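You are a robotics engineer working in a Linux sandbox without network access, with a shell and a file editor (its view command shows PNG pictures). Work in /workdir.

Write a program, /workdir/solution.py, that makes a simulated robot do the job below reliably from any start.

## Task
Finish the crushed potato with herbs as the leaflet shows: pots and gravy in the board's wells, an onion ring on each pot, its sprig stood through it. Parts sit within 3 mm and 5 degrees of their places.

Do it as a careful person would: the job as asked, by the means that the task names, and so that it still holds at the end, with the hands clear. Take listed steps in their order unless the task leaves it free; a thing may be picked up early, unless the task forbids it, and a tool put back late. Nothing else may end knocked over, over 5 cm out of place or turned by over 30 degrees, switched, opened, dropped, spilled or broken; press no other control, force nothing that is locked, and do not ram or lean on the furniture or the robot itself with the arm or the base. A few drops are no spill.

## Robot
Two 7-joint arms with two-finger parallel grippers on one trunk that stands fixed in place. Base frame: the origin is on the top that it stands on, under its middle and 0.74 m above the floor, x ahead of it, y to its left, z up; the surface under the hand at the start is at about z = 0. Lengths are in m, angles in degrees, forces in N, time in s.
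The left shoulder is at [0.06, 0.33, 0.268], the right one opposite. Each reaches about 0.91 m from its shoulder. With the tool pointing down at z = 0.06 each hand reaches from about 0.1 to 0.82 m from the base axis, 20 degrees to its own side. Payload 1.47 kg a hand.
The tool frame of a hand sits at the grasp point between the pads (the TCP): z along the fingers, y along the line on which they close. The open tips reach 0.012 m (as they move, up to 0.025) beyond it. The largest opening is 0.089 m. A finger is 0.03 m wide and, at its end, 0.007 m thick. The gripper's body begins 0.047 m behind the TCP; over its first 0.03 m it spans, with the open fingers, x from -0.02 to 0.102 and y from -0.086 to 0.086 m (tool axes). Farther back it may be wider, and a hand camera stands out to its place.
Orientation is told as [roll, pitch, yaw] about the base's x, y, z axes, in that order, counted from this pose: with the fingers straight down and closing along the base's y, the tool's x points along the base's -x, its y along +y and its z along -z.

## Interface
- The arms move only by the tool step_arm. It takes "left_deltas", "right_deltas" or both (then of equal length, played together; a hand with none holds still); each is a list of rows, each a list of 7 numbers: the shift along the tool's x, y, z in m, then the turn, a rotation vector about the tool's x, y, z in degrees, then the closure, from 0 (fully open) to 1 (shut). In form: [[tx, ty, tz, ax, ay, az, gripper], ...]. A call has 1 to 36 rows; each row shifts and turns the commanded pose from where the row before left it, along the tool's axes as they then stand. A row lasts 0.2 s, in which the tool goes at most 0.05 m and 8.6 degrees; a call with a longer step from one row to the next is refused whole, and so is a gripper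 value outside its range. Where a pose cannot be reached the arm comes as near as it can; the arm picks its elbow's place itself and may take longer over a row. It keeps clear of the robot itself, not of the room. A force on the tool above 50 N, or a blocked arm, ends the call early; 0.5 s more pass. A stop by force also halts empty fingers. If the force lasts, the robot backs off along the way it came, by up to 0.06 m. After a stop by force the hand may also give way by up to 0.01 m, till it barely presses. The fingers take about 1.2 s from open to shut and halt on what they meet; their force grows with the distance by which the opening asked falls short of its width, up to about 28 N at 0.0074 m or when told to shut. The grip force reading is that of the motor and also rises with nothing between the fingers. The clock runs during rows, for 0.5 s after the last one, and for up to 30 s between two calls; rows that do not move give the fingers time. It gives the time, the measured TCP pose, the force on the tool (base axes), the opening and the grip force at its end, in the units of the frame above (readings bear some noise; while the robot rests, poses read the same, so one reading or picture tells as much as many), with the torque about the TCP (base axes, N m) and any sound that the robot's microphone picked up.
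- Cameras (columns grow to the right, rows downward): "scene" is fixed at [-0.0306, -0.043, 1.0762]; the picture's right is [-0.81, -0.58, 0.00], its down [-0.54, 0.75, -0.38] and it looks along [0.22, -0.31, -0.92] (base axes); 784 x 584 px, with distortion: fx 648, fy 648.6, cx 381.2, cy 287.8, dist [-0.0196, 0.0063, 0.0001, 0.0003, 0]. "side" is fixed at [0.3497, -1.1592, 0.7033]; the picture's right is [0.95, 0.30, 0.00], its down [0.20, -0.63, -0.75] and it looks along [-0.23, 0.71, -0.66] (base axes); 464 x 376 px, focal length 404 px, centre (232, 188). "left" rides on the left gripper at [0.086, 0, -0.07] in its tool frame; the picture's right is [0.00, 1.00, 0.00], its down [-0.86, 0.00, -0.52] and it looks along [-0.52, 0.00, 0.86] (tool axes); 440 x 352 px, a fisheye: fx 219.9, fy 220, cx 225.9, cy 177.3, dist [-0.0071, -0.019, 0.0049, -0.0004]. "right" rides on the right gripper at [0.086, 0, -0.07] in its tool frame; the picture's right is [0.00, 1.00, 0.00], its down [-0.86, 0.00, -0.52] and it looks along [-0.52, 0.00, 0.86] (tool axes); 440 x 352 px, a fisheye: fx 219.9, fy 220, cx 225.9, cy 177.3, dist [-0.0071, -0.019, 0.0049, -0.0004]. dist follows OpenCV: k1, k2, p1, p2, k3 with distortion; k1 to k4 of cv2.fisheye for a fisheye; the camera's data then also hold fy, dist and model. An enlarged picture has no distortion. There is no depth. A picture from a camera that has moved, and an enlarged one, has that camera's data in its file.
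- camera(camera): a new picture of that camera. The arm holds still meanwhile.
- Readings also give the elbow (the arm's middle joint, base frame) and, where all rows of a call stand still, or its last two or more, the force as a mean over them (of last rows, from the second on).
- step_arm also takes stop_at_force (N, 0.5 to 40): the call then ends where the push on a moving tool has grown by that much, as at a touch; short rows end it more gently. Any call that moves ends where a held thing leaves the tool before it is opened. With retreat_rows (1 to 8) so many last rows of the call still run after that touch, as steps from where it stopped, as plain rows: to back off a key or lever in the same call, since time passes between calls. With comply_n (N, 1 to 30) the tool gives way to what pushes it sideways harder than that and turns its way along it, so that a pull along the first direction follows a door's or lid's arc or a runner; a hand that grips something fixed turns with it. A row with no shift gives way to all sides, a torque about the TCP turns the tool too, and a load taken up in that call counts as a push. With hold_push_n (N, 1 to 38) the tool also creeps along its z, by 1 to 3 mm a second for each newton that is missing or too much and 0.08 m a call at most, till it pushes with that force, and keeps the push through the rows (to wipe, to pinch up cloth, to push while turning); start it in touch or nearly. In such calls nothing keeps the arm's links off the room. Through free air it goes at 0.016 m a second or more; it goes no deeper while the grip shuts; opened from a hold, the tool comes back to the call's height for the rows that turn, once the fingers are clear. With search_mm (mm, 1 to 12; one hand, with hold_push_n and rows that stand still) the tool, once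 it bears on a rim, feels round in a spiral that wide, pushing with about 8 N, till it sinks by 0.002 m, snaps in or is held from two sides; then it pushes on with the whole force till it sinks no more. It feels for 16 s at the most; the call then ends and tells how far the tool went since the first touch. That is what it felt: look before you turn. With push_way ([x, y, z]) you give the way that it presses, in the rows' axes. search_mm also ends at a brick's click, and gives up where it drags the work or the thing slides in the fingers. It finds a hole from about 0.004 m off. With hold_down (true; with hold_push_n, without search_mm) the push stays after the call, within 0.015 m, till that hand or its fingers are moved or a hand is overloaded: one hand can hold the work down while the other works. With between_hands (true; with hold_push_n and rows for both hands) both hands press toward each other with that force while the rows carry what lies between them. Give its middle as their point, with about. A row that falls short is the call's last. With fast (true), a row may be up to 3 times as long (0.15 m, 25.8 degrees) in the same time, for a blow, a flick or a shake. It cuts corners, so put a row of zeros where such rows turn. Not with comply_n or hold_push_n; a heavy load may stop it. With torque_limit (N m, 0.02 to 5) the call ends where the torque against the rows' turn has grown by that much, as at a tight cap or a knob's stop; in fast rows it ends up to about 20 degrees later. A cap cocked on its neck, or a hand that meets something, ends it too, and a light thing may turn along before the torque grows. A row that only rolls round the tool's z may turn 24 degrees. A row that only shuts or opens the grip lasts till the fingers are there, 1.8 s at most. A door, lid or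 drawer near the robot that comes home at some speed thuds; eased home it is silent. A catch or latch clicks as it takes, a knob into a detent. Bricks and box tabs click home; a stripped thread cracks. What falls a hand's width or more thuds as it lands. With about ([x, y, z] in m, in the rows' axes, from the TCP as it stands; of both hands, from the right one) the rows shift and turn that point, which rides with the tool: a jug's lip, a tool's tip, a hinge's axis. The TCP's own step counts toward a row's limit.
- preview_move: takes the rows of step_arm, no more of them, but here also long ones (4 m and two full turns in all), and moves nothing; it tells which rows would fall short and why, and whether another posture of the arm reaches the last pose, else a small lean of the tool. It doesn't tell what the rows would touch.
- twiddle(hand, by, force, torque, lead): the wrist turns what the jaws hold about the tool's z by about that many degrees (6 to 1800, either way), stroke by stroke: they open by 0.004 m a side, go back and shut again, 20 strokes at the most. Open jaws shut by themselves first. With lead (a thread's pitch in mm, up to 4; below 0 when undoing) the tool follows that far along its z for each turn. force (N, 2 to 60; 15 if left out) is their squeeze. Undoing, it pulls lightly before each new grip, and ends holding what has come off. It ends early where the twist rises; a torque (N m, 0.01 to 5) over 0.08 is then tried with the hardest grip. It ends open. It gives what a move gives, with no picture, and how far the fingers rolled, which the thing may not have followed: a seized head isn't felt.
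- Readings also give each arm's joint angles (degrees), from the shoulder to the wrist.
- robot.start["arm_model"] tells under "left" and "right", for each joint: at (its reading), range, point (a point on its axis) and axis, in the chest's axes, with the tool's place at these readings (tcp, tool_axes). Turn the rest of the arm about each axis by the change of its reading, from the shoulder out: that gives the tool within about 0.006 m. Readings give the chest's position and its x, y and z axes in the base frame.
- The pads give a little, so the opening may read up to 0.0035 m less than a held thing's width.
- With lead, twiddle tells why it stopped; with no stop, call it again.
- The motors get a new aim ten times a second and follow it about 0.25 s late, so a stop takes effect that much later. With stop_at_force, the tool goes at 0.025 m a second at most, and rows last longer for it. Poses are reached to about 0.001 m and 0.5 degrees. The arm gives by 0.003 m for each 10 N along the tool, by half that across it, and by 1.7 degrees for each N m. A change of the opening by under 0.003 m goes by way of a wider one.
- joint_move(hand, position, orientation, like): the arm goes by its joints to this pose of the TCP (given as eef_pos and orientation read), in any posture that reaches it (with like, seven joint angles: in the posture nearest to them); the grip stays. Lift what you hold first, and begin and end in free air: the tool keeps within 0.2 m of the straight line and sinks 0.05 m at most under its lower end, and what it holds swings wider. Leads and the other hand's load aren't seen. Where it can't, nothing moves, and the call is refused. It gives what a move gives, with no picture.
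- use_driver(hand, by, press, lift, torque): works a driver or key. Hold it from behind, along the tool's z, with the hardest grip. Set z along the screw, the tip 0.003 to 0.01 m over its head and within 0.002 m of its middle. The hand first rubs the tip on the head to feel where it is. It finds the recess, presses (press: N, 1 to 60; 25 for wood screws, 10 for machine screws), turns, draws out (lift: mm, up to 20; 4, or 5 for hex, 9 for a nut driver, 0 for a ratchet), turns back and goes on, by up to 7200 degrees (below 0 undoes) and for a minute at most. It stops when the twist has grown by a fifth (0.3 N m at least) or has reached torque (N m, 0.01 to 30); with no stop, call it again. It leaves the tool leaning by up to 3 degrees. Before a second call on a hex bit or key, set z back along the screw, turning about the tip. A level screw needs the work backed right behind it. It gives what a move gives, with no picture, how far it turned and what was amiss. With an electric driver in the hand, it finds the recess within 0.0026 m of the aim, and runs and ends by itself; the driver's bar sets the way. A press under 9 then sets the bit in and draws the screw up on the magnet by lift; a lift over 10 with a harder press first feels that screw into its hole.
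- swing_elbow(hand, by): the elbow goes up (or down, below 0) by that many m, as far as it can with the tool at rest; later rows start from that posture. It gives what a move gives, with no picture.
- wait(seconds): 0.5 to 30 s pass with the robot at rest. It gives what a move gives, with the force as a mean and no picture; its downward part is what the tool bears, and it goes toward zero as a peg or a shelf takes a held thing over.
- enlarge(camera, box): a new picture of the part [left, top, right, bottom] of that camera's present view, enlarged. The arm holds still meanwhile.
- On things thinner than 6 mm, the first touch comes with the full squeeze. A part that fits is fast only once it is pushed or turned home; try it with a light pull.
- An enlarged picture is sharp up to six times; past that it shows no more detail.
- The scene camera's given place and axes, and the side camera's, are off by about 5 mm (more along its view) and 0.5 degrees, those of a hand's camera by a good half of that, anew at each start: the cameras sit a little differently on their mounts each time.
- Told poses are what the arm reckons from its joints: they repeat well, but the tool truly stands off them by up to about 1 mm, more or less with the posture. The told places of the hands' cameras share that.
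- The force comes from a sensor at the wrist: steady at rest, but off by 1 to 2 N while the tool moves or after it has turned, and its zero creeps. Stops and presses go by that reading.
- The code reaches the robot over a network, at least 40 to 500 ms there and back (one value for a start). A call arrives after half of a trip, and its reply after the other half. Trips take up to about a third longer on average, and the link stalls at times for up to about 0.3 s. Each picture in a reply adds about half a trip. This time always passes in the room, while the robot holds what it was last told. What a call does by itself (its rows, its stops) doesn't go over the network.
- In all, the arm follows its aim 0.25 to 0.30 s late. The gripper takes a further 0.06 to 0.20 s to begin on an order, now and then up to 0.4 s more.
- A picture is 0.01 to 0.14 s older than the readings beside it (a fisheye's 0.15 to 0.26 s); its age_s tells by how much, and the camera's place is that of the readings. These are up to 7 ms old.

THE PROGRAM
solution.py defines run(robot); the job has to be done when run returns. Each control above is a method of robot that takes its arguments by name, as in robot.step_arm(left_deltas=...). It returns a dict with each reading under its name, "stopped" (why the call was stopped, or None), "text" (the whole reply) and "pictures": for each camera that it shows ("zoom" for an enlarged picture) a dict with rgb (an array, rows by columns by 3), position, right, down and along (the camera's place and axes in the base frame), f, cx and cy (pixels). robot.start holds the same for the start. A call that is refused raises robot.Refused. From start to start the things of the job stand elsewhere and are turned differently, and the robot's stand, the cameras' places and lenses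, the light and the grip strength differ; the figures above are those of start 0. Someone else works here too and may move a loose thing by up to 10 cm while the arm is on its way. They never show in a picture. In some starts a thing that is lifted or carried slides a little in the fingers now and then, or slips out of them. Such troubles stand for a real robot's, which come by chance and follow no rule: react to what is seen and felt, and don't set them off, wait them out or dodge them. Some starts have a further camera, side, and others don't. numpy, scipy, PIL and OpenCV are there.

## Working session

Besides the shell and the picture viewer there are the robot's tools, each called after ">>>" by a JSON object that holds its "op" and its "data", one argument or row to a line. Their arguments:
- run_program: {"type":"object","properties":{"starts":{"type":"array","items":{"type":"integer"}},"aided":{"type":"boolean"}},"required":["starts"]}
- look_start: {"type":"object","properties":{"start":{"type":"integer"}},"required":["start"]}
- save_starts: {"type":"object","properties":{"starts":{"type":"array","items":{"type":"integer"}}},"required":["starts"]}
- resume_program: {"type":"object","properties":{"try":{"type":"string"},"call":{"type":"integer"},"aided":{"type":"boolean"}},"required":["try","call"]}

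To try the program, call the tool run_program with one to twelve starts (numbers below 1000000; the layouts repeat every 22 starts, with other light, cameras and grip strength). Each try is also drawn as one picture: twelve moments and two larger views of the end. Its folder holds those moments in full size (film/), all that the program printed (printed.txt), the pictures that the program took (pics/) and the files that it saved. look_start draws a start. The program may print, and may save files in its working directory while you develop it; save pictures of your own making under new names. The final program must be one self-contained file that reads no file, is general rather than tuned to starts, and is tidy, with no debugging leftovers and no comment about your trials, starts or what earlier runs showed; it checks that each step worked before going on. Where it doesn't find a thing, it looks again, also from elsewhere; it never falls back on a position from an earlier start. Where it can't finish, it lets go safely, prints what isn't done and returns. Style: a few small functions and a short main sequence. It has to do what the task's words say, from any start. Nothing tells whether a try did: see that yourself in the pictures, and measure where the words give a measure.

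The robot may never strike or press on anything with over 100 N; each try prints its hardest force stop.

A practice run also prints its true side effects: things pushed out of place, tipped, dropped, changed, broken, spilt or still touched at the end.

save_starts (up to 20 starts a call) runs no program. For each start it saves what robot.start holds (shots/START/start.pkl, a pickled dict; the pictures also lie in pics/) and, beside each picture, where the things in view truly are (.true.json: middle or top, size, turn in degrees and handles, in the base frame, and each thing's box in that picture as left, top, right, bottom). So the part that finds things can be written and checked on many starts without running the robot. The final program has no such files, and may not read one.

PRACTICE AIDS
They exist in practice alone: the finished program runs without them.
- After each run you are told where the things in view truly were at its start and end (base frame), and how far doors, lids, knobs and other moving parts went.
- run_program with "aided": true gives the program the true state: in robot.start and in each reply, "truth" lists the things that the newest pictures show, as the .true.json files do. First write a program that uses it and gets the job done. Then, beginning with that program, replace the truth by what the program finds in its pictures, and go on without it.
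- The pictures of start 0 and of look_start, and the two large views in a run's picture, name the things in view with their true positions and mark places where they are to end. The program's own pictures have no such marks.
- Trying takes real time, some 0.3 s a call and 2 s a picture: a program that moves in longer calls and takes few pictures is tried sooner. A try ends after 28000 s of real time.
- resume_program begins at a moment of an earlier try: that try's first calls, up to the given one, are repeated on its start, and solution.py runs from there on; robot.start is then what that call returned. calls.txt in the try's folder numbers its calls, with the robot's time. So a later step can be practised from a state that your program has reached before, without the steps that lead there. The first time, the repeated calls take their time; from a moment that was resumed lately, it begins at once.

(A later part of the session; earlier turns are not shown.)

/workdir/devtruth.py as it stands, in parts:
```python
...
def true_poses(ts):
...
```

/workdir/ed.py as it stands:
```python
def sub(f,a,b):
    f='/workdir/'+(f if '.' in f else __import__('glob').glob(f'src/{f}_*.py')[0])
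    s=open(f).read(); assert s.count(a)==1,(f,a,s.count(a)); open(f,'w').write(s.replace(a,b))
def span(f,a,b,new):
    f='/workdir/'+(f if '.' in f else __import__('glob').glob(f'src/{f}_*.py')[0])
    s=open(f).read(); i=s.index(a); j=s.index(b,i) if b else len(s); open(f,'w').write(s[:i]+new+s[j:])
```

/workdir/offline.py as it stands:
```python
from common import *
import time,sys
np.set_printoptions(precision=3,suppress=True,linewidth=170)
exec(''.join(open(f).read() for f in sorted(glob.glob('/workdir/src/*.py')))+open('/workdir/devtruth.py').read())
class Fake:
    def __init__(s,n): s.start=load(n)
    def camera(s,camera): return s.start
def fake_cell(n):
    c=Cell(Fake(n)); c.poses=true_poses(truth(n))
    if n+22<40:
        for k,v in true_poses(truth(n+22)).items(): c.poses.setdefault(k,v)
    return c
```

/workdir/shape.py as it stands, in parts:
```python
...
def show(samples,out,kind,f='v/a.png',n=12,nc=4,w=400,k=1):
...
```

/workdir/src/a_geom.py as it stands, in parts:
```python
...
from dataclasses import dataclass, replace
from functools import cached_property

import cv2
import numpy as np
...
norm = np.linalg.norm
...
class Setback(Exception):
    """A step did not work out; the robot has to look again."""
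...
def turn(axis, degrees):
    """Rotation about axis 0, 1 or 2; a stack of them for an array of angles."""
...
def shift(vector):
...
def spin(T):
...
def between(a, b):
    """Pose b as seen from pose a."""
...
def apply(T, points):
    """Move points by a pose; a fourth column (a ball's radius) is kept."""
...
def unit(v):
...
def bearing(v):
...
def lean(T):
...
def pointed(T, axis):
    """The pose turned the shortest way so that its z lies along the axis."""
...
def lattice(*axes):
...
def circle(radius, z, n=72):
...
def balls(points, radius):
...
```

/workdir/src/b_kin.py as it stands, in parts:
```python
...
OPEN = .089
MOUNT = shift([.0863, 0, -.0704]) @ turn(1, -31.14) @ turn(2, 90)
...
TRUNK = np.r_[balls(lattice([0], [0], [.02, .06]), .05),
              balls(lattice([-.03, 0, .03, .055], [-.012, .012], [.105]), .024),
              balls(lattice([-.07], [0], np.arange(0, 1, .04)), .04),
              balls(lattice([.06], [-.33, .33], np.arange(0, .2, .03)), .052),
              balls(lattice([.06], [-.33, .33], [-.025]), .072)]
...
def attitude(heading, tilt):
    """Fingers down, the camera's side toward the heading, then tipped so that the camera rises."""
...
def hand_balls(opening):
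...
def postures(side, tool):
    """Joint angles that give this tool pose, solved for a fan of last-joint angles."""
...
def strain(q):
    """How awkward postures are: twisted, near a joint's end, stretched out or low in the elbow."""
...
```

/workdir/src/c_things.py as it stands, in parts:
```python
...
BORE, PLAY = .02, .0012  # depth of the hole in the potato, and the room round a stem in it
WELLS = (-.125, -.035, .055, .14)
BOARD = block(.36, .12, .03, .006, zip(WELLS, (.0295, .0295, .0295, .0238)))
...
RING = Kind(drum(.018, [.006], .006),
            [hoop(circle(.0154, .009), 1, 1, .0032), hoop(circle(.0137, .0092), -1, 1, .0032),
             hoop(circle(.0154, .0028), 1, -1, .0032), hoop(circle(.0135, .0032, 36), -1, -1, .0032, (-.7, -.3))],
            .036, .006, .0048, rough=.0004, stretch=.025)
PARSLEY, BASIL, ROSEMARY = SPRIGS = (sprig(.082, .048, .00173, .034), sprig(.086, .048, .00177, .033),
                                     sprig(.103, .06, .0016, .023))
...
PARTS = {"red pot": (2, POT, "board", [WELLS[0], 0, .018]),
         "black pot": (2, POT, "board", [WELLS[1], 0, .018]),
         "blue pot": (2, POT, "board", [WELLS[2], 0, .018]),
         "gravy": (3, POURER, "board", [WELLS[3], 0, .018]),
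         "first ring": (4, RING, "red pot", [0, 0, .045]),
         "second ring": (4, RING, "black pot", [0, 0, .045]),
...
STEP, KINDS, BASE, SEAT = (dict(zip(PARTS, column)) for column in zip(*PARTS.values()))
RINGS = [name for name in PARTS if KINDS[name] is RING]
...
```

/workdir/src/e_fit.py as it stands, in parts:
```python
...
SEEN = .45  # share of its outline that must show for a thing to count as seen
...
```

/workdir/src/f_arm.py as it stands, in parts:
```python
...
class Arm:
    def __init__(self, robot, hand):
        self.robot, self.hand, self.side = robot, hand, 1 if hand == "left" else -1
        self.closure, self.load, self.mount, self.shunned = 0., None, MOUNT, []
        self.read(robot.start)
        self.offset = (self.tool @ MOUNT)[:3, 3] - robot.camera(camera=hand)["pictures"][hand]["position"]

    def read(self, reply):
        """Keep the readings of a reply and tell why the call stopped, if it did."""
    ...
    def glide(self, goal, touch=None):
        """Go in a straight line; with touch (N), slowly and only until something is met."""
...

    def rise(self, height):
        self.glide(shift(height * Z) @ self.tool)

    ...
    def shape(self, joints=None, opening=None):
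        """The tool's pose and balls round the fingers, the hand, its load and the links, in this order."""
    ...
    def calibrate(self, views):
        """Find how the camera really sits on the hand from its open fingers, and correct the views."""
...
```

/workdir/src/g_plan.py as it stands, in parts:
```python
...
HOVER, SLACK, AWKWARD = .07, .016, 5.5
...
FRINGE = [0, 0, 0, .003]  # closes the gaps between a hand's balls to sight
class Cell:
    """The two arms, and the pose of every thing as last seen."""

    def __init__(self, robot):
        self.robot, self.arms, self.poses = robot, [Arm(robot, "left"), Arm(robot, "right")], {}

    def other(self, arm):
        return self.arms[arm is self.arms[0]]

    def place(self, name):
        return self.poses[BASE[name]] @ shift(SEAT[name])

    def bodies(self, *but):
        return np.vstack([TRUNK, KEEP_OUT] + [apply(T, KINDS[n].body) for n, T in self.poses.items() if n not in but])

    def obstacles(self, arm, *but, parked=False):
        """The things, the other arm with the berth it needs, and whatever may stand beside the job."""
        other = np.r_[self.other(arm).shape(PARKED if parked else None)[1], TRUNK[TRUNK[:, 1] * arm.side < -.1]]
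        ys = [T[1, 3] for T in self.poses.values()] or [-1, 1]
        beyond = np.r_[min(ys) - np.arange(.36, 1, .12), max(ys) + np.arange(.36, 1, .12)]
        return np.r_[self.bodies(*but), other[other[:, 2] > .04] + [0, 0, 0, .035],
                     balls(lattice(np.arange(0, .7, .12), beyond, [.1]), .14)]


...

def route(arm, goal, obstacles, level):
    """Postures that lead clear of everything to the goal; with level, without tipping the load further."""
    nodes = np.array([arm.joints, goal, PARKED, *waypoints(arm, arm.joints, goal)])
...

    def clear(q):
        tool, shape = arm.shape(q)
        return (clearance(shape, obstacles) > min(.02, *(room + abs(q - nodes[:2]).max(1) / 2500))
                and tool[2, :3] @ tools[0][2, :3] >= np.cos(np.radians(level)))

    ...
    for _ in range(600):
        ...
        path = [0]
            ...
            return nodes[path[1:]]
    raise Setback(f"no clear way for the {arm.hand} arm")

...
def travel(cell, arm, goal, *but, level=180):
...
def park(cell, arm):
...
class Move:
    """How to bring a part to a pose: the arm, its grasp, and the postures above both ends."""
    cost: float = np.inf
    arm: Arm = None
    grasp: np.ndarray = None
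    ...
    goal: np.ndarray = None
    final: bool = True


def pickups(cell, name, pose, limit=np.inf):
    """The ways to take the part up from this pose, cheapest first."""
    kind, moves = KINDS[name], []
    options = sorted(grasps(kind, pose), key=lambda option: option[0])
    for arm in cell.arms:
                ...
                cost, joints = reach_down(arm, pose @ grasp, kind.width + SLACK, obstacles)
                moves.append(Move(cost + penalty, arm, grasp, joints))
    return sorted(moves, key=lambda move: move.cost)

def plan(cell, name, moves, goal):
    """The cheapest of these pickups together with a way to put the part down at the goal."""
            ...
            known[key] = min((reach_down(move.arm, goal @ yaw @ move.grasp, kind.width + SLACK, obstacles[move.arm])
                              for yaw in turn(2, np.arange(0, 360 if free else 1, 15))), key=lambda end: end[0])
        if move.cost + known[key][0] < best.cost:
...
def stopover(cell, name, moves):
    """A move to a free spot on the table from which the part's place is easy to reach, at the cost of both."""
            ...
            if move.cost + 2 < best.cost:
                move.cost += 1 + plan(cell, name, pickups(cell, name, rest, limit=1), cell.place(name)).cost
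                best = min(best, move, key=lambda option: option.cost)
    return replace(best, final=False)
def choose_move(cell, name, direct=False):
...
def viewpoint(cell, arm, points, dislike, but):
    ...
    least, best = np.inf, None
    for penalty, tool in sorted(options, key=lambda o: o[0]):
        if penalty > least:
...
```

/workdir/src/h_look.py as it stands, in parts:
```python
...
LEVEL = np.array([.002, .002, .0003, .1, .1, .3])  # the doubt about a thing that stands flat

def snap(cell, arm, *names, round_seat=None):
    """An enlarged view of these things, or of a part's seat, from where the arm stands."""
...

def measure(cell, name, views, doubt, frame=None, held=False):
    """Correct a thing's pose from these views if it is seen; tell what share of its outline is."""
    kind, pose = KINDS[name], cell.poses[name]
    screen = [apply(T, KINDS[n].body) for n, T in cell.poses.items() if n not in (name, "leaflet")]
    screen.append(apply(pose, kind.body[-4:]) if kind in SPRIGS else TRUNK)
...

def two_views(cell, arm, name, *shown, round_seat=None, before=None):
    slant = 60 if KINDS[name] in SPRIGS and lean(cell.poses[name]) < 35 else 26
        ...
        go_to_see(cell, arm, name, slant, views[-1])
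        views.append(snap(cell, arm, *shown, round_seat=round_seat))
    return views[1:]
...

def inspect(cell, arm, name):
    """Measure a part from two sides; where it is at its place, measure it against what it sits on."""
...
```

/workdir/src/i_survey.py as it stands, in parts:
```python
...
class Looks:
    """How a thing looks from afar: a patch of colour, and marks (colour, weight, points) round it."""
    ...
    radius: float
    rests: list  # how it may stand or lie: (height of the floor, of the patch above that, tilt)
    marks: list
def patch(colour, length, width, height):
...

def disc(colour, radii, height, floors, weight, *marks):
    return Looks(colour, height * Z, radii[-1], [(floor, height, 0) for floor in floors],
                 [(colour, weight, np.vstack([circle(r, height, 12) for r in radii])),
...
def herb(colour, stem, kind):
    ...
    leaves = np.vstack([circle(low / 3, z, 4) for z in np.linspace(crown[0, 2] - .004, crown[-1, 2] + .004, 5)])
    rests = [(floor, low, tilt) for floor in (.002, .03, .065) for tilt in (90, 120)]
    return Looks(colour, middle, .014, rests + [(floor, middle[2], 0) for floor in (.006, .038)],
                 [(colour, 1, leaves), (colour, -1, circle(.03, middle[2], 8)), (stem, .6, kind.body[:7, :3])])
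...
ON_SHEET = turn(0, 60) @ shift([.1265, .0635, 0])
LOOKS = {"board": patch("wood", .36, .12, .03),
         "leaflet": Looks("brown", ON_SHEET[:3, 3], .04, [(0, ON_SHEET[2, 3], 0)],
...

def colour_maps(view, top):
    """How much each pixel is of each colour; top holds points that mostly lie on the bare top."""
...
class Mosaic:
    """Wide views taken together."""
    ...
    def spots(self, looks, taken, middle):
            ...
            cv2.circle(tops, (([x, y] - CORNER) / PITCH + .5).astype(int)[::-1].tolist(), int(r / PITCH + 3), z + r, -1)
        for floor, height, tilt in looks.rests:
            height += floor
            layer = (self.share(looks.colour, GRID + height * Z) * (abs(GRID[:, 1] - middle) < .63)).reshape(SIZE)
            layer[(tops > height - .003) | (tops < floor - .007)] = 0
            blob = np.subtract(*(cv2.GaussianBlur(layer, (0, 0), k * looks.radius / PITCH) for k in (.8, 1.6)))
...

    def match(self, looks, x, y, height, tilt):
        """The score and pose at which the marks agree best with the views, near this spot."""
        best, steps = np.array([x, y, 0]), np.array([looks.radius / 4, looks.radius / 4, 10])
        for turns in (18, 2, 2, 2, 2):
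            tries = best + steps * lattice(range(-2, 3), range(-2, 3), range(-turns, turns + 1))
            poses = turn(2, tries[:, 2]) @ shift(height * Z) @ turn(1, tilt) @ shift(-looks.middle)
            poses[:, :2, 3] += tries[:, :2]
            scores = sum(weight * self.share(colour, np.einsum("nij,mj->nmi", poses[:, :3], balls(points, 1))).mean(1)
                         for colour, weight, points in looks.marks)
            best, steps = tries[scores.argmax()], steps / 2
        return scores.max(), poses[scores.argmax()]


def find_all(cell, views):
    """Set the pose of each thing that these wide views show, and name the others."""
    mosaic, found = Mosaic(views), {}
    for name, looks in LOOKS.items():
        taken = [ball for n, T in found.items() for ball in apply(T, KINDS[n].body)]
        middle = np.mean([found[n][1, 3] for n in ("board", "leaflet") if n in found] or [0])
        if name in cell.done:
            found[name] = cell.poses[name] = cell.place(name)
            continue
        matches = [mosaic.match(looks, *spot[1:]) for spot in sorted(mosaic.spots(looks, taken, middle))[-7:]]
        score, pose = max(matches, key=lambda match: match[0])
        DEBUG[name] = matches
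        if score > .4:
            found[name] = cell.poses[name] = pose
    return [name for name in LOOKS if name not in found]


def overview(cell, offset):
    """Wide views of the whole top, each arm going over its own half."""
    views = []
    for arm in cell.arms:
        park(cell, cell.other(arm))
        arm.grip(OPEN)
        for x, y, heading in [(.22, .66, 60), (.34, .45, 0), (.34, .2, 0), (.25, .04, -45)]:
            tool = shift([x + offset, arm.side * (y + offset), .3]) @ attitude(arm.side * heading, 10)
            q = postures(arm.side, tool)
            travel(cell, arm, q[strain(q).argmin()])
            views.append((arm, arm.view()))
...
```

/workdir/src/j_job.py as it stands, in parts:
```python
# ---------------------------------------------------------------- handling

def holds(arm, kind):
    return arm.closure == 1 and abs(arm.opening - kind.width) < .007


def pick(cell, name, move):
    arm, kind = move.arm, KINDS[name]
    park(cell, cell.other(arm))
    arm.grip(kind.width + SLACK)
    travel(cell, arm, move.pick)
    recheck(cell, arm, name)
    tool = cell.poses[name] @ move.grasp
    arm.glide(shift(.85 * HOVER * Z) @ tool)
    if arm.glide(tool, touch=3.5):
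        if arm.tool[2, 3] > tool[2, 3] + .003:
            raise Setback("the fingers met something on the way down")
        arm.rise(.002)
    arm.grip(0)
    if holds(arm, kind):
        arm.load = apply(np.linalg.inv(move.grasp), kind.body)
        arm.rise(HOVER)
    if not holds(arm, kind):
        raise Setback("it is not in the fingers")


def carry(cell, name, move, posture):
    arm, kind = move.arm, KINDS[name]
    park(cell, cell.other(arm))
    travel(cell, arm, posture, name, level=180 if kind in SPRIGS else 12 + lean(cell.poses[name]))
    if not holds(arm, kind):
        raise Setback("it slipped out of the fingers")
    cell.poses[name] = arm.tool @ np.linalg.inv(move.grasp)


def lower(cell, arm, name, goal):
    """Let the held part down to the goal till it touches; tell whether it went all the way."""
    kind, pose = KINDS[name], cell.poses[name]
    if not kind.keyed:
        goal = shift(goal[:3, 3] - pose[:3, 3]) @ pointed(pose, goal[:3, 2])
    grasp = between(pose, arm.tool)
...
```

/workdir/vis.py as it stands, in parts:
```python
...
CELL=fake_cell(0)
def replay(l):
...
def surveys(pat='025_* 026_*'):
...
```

```bash
cd /workdir && python - <<'E'
from ed import *
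# survey
sub('i',"(height of the floor, of the patch above that, tilt)","(top of what bears it, height of the patch, tilt)")
sub('i',"def disc(colour, radii, height, floors, weight, *marks):","def disc(colour, radii, height, floors, weight, *marks):")
sub('i',"[(floor, height, 0) for floor in floors]","[(top, floor + height, 0) for top, floor in floors]")
sub('i',"[(floor, low, tilt) for floor in (.002, .03, .065) for tilt in (90, 120)]","[(top, top + low, tilt) for top in (.002, .03, .069) for tilt in (90, 120)]")
sub('i',"rests + [(floor, middle[2], 0) for floor in (.006, .038)]","rests + [(.028, middle[2] + .006, 0), (.069, middle[2] + .038, 0)]")
sub('i','''            height += floor
''','')
sub('i',"for floor, height, tilt in looks.rests","for top, height, tilt in looks.rests")
sub('i',"layer[(tops > height - .003) | (tops < floor - .007)] = 0","layer[abs(tops - top) > .008] = 0")
span('i','LOOKS = {','def colour_maps','''FLOORS = (0, 0), (.03, .018), (.03, .03)  # on the top, in a well, on the board
LOOKS = {"board": patch("wood", .36, .12, .03),
         "leaflet": Looks("brown", ON_SHEET[:3, 3], .04, [(0, ON_SHEET[2, 3], 0)],
                          [("brown", .7, apply(ON_SHEET, ABOVE[0][2])), ("paper", .3, apply(ON_SHEET, ABOVE[1][2])),
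                           ("brown", .3, apply(ON_SHEET, ABOVE[0][2] / 2 - .152 * X))]),
         "stand": patch("wood", .17, .05, .028),
         "slate": patch("black", .2, .075, .005),
         **{colour + " pot": disc("potato", (.012, .021), .043, FLOORS, .4, (colour, 1, circle(.026, .018, 16)))
            for colour in ("red", "blue", "black")},
         "gravy": disc("gravy", (.005, .012), .058, FLOORS, 2.5, ("purple", -2, circle(.012, .02, 12))),
         **{name: disc("wood", (.0145,), .009, [(0, .002), (.063, .063)], 1.6, ("wood", -.8, circle(.003, .009, 4)))
            for name in RINGS},
         "parsley": herb("green", "pale green", PARSLEY),
         "rosemary": herb("grey-green", "pale green", ROSEMARY),
         "basil": herb("purple", "pale purple", BASIL)}


''')
span('i','    def match(',None,'''    def match(self, looks, x, y, height, tilt):
        """The pose near this spot at which the marks agree best with the views, and its score."""
        best, steps = np.array([x, y, 0, tilt]), np.array([looks.radius / 4, looks.radius / 4, 10, 20])
        for turns in (18, 2, 2, 2, 2):
            tilts = (-1, 0, 1) if tilt and turns < 18 else [0]
            tries = best + steps * lattice(range(-2, 3), range(-2, 3), range(-turns, turns + 1), tilts)
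            poses = turn(2, tries[:, 2]) @ shift(height * Z) @ turn(1, tries[:, 3]) @ shift(-looks.middle)
            poses[:, :2, 3] += tries[:, :2]
            scores = sum(weight * self.share(colour, np.einsum("nij,mj->nmi", poses[:, :3], balls(points, 1))).mean(1)
                         for colour, weight, points in looks.marks)
            best, steps = tries[scores.argmax()], steps / 2
        return poses[scores.argmax()], scores.max()


def orient_board(views, pose, before):
    """The wells tell the board's two ends apart; once known, it is not taken to have turned right round."""
    ends = [T for T in pose @ turn(2, [0, 180]) if before is None or T[:, 0] @ before[:, 0] >= 0]
    fits = [(*fit(views, BOARD, T, T, 2 * LEVEL), T) for T in ends]
    fitted, share, rough = max(fits, key=itemgetter(1))
    return fitted if share > SEEN else rough


def find_all(cell, views):
    """Replace the poses by those of the things that these wide views show."""
    mosaic, before, cell.poses = Mosaic(views), cell.poses.get("board"), {}
    for name, looks in LOOKS.items():
        if name in cell.done and BASE[name] in cell.poses:
            cell.poses[name] = cell.place(name)
            continue
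        taken = [ball for n, T in cell.poses.items() for ball in apply(T, KINDS[n].body)]
        middle = np.mean([T[1, 3] for n, T in cell.poses.items() if n in ("board", "leaflet")] or [0])
        spots = sorted(mosaic.spots(looks, taken, middle))[-7:]
        pose, score = max((mosaic.match(looks, *spot[1:]) for spot in spots), key=itemgetter(1))
        if score > .42:
            cell.poses[name] = orient_board(views, pose, before) if name == "board" else pose


def overview(cell, arm):
    """Wide views of the arm's half of the top, from other places each time."""
    park(cell, cell.other(arm))
    arm.grip(OPEN)
    views = []
    for station in [(.03, .64, 100), (.33, .66, 45), (.34, .43, 0), (.34, .2, 0), (.25, .04, -45)]:
        x, y, heading = station + cell.random.uniform(-1, 1, 3) * [.025, .03, 8]
        q = postures(arm.side, shift([x, arm.side * y, .3]) @ attitude(arm.side * heading, 10))
        with suppress(Setback):
            travel(cell, arm, q[strain(q).argmin()])
            views.append(arm.view())
            views[-1].screen = np.r_[TRUNK, arm.shape()[1], cell.other(arm).shape()[1]] + FRINGE
    arm.calibrate(views)
    return views


def survey(cell):
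    """Find all things, looking again while one is missing."""
    views = []
    for _ in range(2):
        views += [view for arm in cell.arms for view in overview(cell, arm)]
        find_all(cell, views)
        missing = [name for name in LOOKS if name not in cell.poses]
        if not missing:
            return
    if set(missing) - {"slate"}:
        raise Setback("not found: " + ", ".join(missing))


''')
sub('a','from functools import cached_property\n','from functools import cached_property\nfrom operator import attrgetter, itemgetter\n')
# plan
sub('g','''    """The two arms, and the pose of every thing as last seen."""

    def __init__(self, robot):
        self.robot, self.arms, self.poses = robot, [Arm(robot, "left"), Arm(robot, "right")], {}
''','''    """The two arms, the pose of every thing as last seen, and the parts seen to sit right."""

    def __init__(self, robot):
        self.arms, self.poses, self.done = [Arm(robot, "left"), Arm(robot, "right")], {}, set()
        self.random = np.random.default_rng(0)
''')
sub('g','def route(arm, goal, obstacles, level):','def route(arm, goal, obstacles, level, berth=.02):')
sub('g','> min(.02, *(room','> min(berth, *(room')
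sub('g','''    raise Setback(f"no clear way''','''    if berth > .01:
        return route(arm, goal, obstacles, level, berth / 2)
    raise Setback(f"no clear way''')
s=open('src/g_plan.py').read()
for a,b in [('key=lambda option: option[0]','key=itemgetter(0)'),('key=lambda end: end[0]','key=itemgetter(0)'),('key=lambda o: o[0]','key=itemgetter(0)'),('key=lambda move: move.cost','key=COST'),('key=lambda option: option.cost','key=COST')]: s=s.replace(a,b)
open('src/g_plan.py','w').write(s)
sub('g','''    cost: float = np.inf
    arm: Arm''','''    name: str
    cost: float = np.inf
    arm: Arm''')
sub('g','''    final: bool = True

''','''    final: bool = True


COST = attrgetter("cost")

''')
sub('g','Move(cost + penalty','Move(name, cost + penalty')
s=open('src/g_plan.py').read().replace('Move()','Move(name)');open('src/g_plan.py','w').write(s)
sub('g','''                move.cost += 1 + plan(cell, name, pickups(cell, name, rest, limit=1), cell.place(name)).cost
''','''                move.cost += 1 + min(50, plan(cell, name, pickups(cell, name, rest, limit=1), cell.place(name)).cost)
''')
sub('f','self.closure, self.load, self.mount, self.shunned = 0., None, MOUNT, []','self.closure, self.mount, self.shunned = 0., MOUNT, []\n        self.errand = self.load = None  # the move that it is on, and the balls of what it holds')
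sub('f','''    def rise(self''','''    def go(self, goal):
        stopped = self.glide(goal)
        if stopped or norm((goal - self.tool)[:3, 3]) > .004 or norm(spin(between(goal, self.tool))) > 2:
            raise Setback(stopped or f"the {self.hand} arm fell short")

    def rise(self''')
# look
span('h','def snap(','def measure(','''def extent(cell, name):
    return apply(cell.poses[name], KINDS[name].body)


def round_seat(cell, name):
    return apply(cell.place(name), [[0, 0, .02, .034]])


def snap(cell, arm, bodies):
    """An enlarged view of these balls from where the arm stands."""
    view = arm.view(np.vstack([bodies[:, :3] + bodies[:, 3:] * d for d in np.r_[np.eye(3), -np.eye(3)]]))
    view.screen = np.vstack([apply(a.tool, hand_balls(a.opening)[:-4] + FRINGE) for a in cell.arms])
    return view


''')
sub('h','[apply(T, KINDS[n].body) for n, T in cell.poses.items() if n not in (name, "leaflet")]','[extent(cell, other) for other in cell.poses if other not in (name, "leaflet")]')
sub('i','[ball for n, T in cell.poses.items() for ball in apply(T, KINDS[n].body)]','[ball for other in cell.poses for ball in extent(cell, other)]')
sub('h','def two_views(cell, arm, name, *shown, round_seat=None, before=None):','def two_views(cell, arm, name, bodies, before=None):')
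sub('h','snap(cell, arm, *shown, round_seat=round_seat)','snap(cell, arm, bodies)')
span('h','def inspect(',None,'''def gauge(cell, name, views):
    kind, pose = KINDS[name], cell.poses[name]
    if kind not in SPRIGS:
        doubts = [[.004, .004, .002, 7, 7, .01], [.001, .001, .001, 1, 1, 100 if kind.keyed else .01]]
    elif lean(pose) < 35:
        doubts = [[.003, .003, .0002, 1.5, 1.5, .01]]
    else:
        mosaic, crown = Mosaic(views), apply(pose, LOOKS[name].middle)
        cell.poses[name] = max((mosaic.match(LOOKS[name], *crown, tilt) for tilt in (90, 120)), key=itemgetter(1))[0]
        doubts = [[.003, .003, .005, 5, 5, .01], [.002, .002, .002, 2, 2, .01]]
    if not [measure(cell, name, views, doubt) for doubt in doubts][-1] > SEEN:
        raise Setback(f"the {name} is not where it was")
    pose = cell.poses[name]
    if kind not in SPRIGS and lean(pose) < 4:
        cell.poses[name] = shift(-pose[2, 3] * (pose[2, 3] < .0025) * Z) @ pointed(pose, Z)


def inspect(cell, arm, name):
    """Measure a part from two sides; where it is at its place, measure it against what it sits on."""
    kind, pose, bodies = KINDS[name], cell.poses[name], extent(cell, name)
    at_place = norm((pose - cell.place(name))[:3, 3]) < .012 and lean(pose) < 35
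    if at_place:
        bodies = np.r_[round_seat(cell, name), bodies[:7] if kind in SPRIGS else bodies]
    elif lean(pose) > 35:
        bodies = balls(apply(pose, kind.hold * Z) + circle(kind.hold, 0, 12), .003)
    park(cell, cell.other(arm))
    views = two_views(cell, arm, name, bodies)
    if at_place and not measure(cell, BASE[name], views, LEVEL, cell.place(name)) > SEEN:
        raise Setback(f"the {BASE[name]} is not where it was")
    (gauge_stem if at_place and kind in SPRIGS else gauge)(cell, name, views)


def recheck(cell, arm, name):
    if measure(cell, name, [snap(cell, arm, extent(cell, name))], [.0007, .0007, .0003, .3, .3, .5]) < .7 * SEEN:
        raise Setback(f"the {name} has been moved")


def sight_in_hand(cell, arm, name, watched, looseness):
    """Measure the held part and its seat in one frame; if watched, with the other hand's camera too."""
    bodies = extent(cell, name), round_seat(cell, name)
    part, seat = (snap(cell, arm, each) for each in bodies)
    part.slack = seat.slack = .0002
    views = [part] if measure(cell, BASE[name], [seat], LEVEL, cell.place(name)) > SEEN else []
    if watched or not views:
        with suppress(Setback):
            others = two_views(cell, cell.other(arm), name, np.vstack(bodies), part)
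            if measure(cell, BASE[name], others, LEVEL / (10 if views else 1), cell.place(name)) > SEEN:
                views += others
                measure(cell, "board", others, LEVEL, cell.place(name))
    grip = shift(apply(cell.poses[name], KINDS[name].hold * Z)) @ turn(2, bearing(arm.tool[:, 1]) - 90)
    return measure(cell, name, views, looseness * np.array([.0015, .0005, .002, 2, 4, 2]), grip, held=True) > SEEN


def seated(cell, name, share):
    """Whether a part, as last measured, is within this share of the tolerances."""
    kind, error = KINDS[name], between(cell.place(name), cell.poses[name])
    middle = (kind.body[:, 2] + kind.body[:, 3]).max() / 2 * Z
    offset = (apply(error, middle) - middle) * [1, 1, .5]
    angle = norm(spin(error)) if kind.keyed else lean(error)
    return norm(offset) < share * (.0024 if kind is RING else .003) and angle < share * 4.2


''')
open('src/j_job.py','w').write('''# ---------------------------------------------------------------- handling

def check_hold(arm):
    if arm.opening < .0015:
        raise Setback(f"the {arm.errand.name} slipped out of the fingers")


def release(arm):
    arm.grip(min(OPEN, arm.opening + SLACK) if arm.closure == 1 else arm.opening)
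    arm.errand = arm.load = None
    arm.rise(HOVER)


def pick(cell, move):
    arm, name, kind = move.arm, move.name, KINDS[move.name]
    if not arm:
        raise Setback(f"the {name} is out of reach")
    park(cell, cell.other(arm))
    arm.grip(kind.width + SLACK)
    travel(cell, arm, move.pick)
    recheck(cell, arm, name)
    arm.shunned += [move.pick, move.place]
    tool = cell.poses[name] @ move.grasp
    arm.go(shift(.85 * HOVER * Z) @ tool)
    touched = arm.glide(tool, touch=3.5)
    if norm((arm.tool - tool)[:3, 3]) < .004:
        if touched:
            arm.rise(.002)
        arm.grip(0)
    if arm.closure < 1 or abs(arm.opening - kind.width) > .007:
        release(arm)
        raise Setback(f"the fingers did not get the {name}")
    arm.errand, arm.load = move, apply(np.linalg.inv(move.grasp), kind.body)
    arm.rise(HOVER)
    check_hold(arm)


def carry(cell, move):
    arm, name = move.arm, move.name
    park(cell, cell.other(arm))
    travel(cell, arm, move.place, name, level=180 if KINDS[name] in SPRIGS else 12 + lean(cell.poses[name]))
    check_hold(arm)
    cell.poses[name] = arm.tool @ np.linalg.inv(move.grasp)


def lower(cell, arm, name, goal):
    """Let the held part down to the goal till it touches; tell whether it did so at the right height."""
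    kind, pose = KINDS[name], cell.poses[name]
    if not kind.keyed:
        goal = shift(goal[:3, 3] - pose[:3, 3]) @ pointed(pose, goal[:3, 2])
    grasp = between(pose, arm.tool)
    for height in (.055, .042) if kind in SPRIGS else (.03, .018):
        arm.go(shift(height * Z) @ goal @ grasp)
    touched = arm.glide(shift(-.006 * Z) @ goal @ grasp, touch=3.5)
    cell.poses[name] = arm.tool @ np.linalg.inv(grasp)
    return touched and cell.poses[name][2, 3] < goal[2, 3] + .005


def lean_on_rim(cell, arm, name):
    """Rest a stem against the mouth of its hole and press it down, so that it cannot topple when let go.

    The stem draws the pot back in its well and pushes it to the middle again, which makes the touch sure.
    """
    pose, hole, way = cell.poses[name], cell.place(name)[:3, 3], unit(arm.tool[:3, 1] * [1, 1, 0])
    middle = np.clip(cell.place(BASE[name])[:3, 3], hole - .001, hole + .001)
    foot = np.r_[middle[:2], pose[2, 3]] + (PLAY - BORE * SLOPE) * way
    tool = pointed(shift(foot - pose[:3, 3]) @ pose, unit(Z + SLOPE * way)) @ between(pose, arm.tool)
    for along, up in (-.0031, .0015), (-.0009, .0012), (.0001, -.0012):
        arm.glide(shift(along * way + up * Z) @ tool)


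def put(cell, move):
    arm, name = move.arm, move.name
    carry(cell, move)
    if not move.final:
        lower(cell, arm, name, move.goal)
        return release(arm)
    for attempt, looseness in enumerate((1, 1.5, 3)):
        if sight_in_hand(cell, arm, name, attempt or KINDS[name] in SPRIGS, looseness) or looseness == 3:
            hover = arm.tool
            if lower(cell, arm, name, cell.place(name)):
                if KINDS[name] in SPRIGS:
                    lean_on_rim(cell, arm, name)
                return release(arm)
            grasp = between(arm.tool, cell.poses[name])
            arm.glide(hover)
            check_hold(arm)
            cell.poses[name] = arm.tool @ grasp
    raise Setback(f"the {name} does not go down into its place")


def free_hands(cell):
    """Lay what a hand still holds on a free spot."""
    for arm in cell.arms:
        if arm.errand and arm.opening < .0015:
            release(arm)
        elif arm.errand:
            load, arm.load = arm.load, None
            move = stopover(cell, arm.errand.name, [arm.errand])
            arm.load = load
            if not move.arm:
                raise Setback(f"no free spot for the {move.name}")
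            arm.shunned.append(move.place)
            arm.rise(max(0, .1 - apply(arm.tool, load)[:, 2].min()))
            put(cell, move)


# ---------------------------------------------------------------- the job

def nearest_arm(cell, name):
    return cell.arms[int(cell.poses[name][1, 3] < 0)]


def next_move(cell):
    """Among the parts of the first unfinished step, the first that is easy to place, or else the least awkward."""
    todo, moves = [name for name in PARTS if name not in cell.done], []
    for name in todo:
        if STEP[name] == STEP[todo[0]] and all(move.cost > AWKWARD for move in moves):
            moves.append(choose_move(cell, name, direct=True))
    return min(moves, key=COST)


def uncover(cell, name):
    """Lay aside what has been put on a part that has to be set again."""
    for other in reversed(PARTS):
        if STEP[other] > STEP[name] and norm((cell.poses[other] - cell.poses[name])[:2, 3]) < .015:
            move = stopover(cell, other, pickups(cell, other, cell.poses[other]))
            cell.done.discard(other)
            pick(cell, move)
            put(cell, move)


def bring(cell, name, arm):
    """Move a part until it is seen to sit right."""
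    for share in (.85, .85, .9, .95, 1, 1):
        inspect(cell, arm, name)
        if seated(cell, name, share):
            cell.done.add(name)
            for arm in cell.arms:
                arm.shunned.clear()
            return
        uncover(cell, name)
        move = choose_move(cell, name)
        pick(cell, move)
        put(cell, move)
        arm = move.arm
    raise Setback(f"the {name} does not come to sit right")


def plate(cell):
    """Bring all parts in the leaflet's order, then see that each still sits right."""
    while len(cell.done) < len(PARTS):
        move = next_move(cell)
        bring(cell, move.name, move.arm or nearest_arm(cell, move.name))
    for name in sorted(PARTS, key=lambda name: nearest_arm(cell, name).side):
        cell.done.remove(name)
        inspect(cell, nearest_arm(cell, name), name)
        if not seated(cell, name, 1.05):
            raise Setback(f"the {name} has shifted")
        cell.done.add(name)


def withdraw(cell):
    """End with both hands empty and clear."""
    with suppress(Setback):
        free_hands(cell)
    for arm in cell.arms:
        if arm.errand:
            arm.glide(shift(-arm.tool[2, 3] * Z) @ arm.tool, touch=3.5)
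            release(arm)
    for arm in cell.arms * 2:
        with suppress(Setback):
            park(cell, arm)


def run(robot):
    cell = Cell(robot)
    for arm in cell.arms:
        arm.rise(max(0, .35 - arm.tool[2, 3]))
    for _ in range(12):
        try:
            free_hands(cell)
            survey(cell)
            plate(cell)
            break
        except Setback as why:
            print("Setback:", why)
    withdraw(cell)
    undone = [name for name in PARTS if name not in cell.done]
    print("Not done: " + ", ".join(undone) if undone else "All parts sit in their places.")
''')
sub('c','WELLS = (','SLOPE = np.radians(1.8)  # the lean at which a sprig is left resting in it\nWELLS = (')
E
cat > sv.py <<'E'
exec(open('vis.py').read())
DEBUG={};_m=Mosaic.match
def match(s,looks,*a): r=_m(s,looks,*a);DEBUG.setdefault([k for k in LOOKS if LOOKS[k] is looks][0],[]).append(r[::-1]);return r
Mosaic.match=match
_f=fit
def fit(*a): r=_f(*a);print('%.2f'%r[1],end=' ');return r
S=surveys()
if len(sys.argv)>1: S=S[int(sys.argv[1])::2]
for n,l in S:
    vs=replay(l);P=true_poses(l['truth']);t=time.time();DEBUG.clear()
    for v in vs: v.screen=v.screen+FRINGE
    find_all(CELL,vs);out=[]
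    for k,M in DEBUG.items():
        m=LOOKS[k].middle;Q=[P[r] for r in RINGS] if k in RINGS else [P[k]]
        d=lambda T:min(norm(apply(T,m)-apply(q,m)) for q in Q)
        s,T=max(M,key=lambda a:a[0]);f=max([a for a,b in M if d(b)>.035]+[0]);T=CELL.poses.get(k,T)
        ang=np.degrees(np.arccos(min(1,T[:3,2]@P[k][:3,2]))) if k in PARTS else abs((bearing(T[:,0])-bearing(P[k][:,0])+90)%(360 if k in('leaflet','board') else 180)-90)
        if s<.55 or f>.7*s and k!='leaflet' or d(T)>.005 or ang>(20 if k in PARTS else 2): out.append(k+' %2d/%2d %d,%d'%(100*s,100*f,1e3*d(T),ang))
    print(n,'|'.join(out),flush=True)
E
export OMP_NUM_THREADS=1; python sv.py 0 > s0.txt 2>&1 & python sv.py 1 > s1.txt 2>&1; wait; cat s0.txt s1.txt
```

```text
0.32 0.82 44 rosemary 74/63 2,0
0.84 0.30 46 parsley 105/53 3,52|rosemary 67/53 2,0
0.85 0.29 48 rosemary 86/64 2,0|basil 108/11 2,44
0.76 0.27 50 parsley 125/57 3,44|rosemary 73/56 3,0|basil 112/18 5,5
0.30 0.83 52 parsley 122/51 2,36|rosemary 66/54 3,0
0.32 0.82 54 third ring 97/19 5,0
0.28 0.88 56 parsley 91/37 6,52|basil 117/41 3,45
0.27 0.78 58 basil 121/27 2,37
0.31 0.83 60 black pot 73/65 1,0|rosemary 72/56 1,0|basil 108/ 1 3,49
0.77 0.27 62 red pot 66/35 5,0|black pot 61/49 1,0|parsley 105/56 6,4
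0.84 0.31 64 parsley 100/56 5,85|rosemary 57/53 4,0|basil 91/ 4 3,45
0.86 0.32 45 rosemary 59/54 4,0
0.29 0.81 47 third ring 51/18 5,0|rosemary 78/78 169,72|basil 83/24 2,49
0.25 0.78 49 gravy 71/71 329,0|rosemary 68/62 2,0|basil 119/86 4,1
0.77 0.24 51 parsley 96/78 3,5|rosemary 81/54 6,0
0.83 0.28 53 parsley 108/63 3,58|basil 108/16 2,49
0.84 0.27 55 rosemary 83/46 5,0
0.84 0.28 57 gravy 68/61 4,0|rosemary 62/40 5,0|basil 90/49 3,37
0.85 0.28 59 gravy 77/50 6,0
0.77 0.29 61 rosemary 74/68 2,0|basil 133/82 7,5
0.36 0.85 63 basil 115/14 3,49
0.80 0.29 65 black pot 77/61 1,0|parsley 117/84 2,1
```

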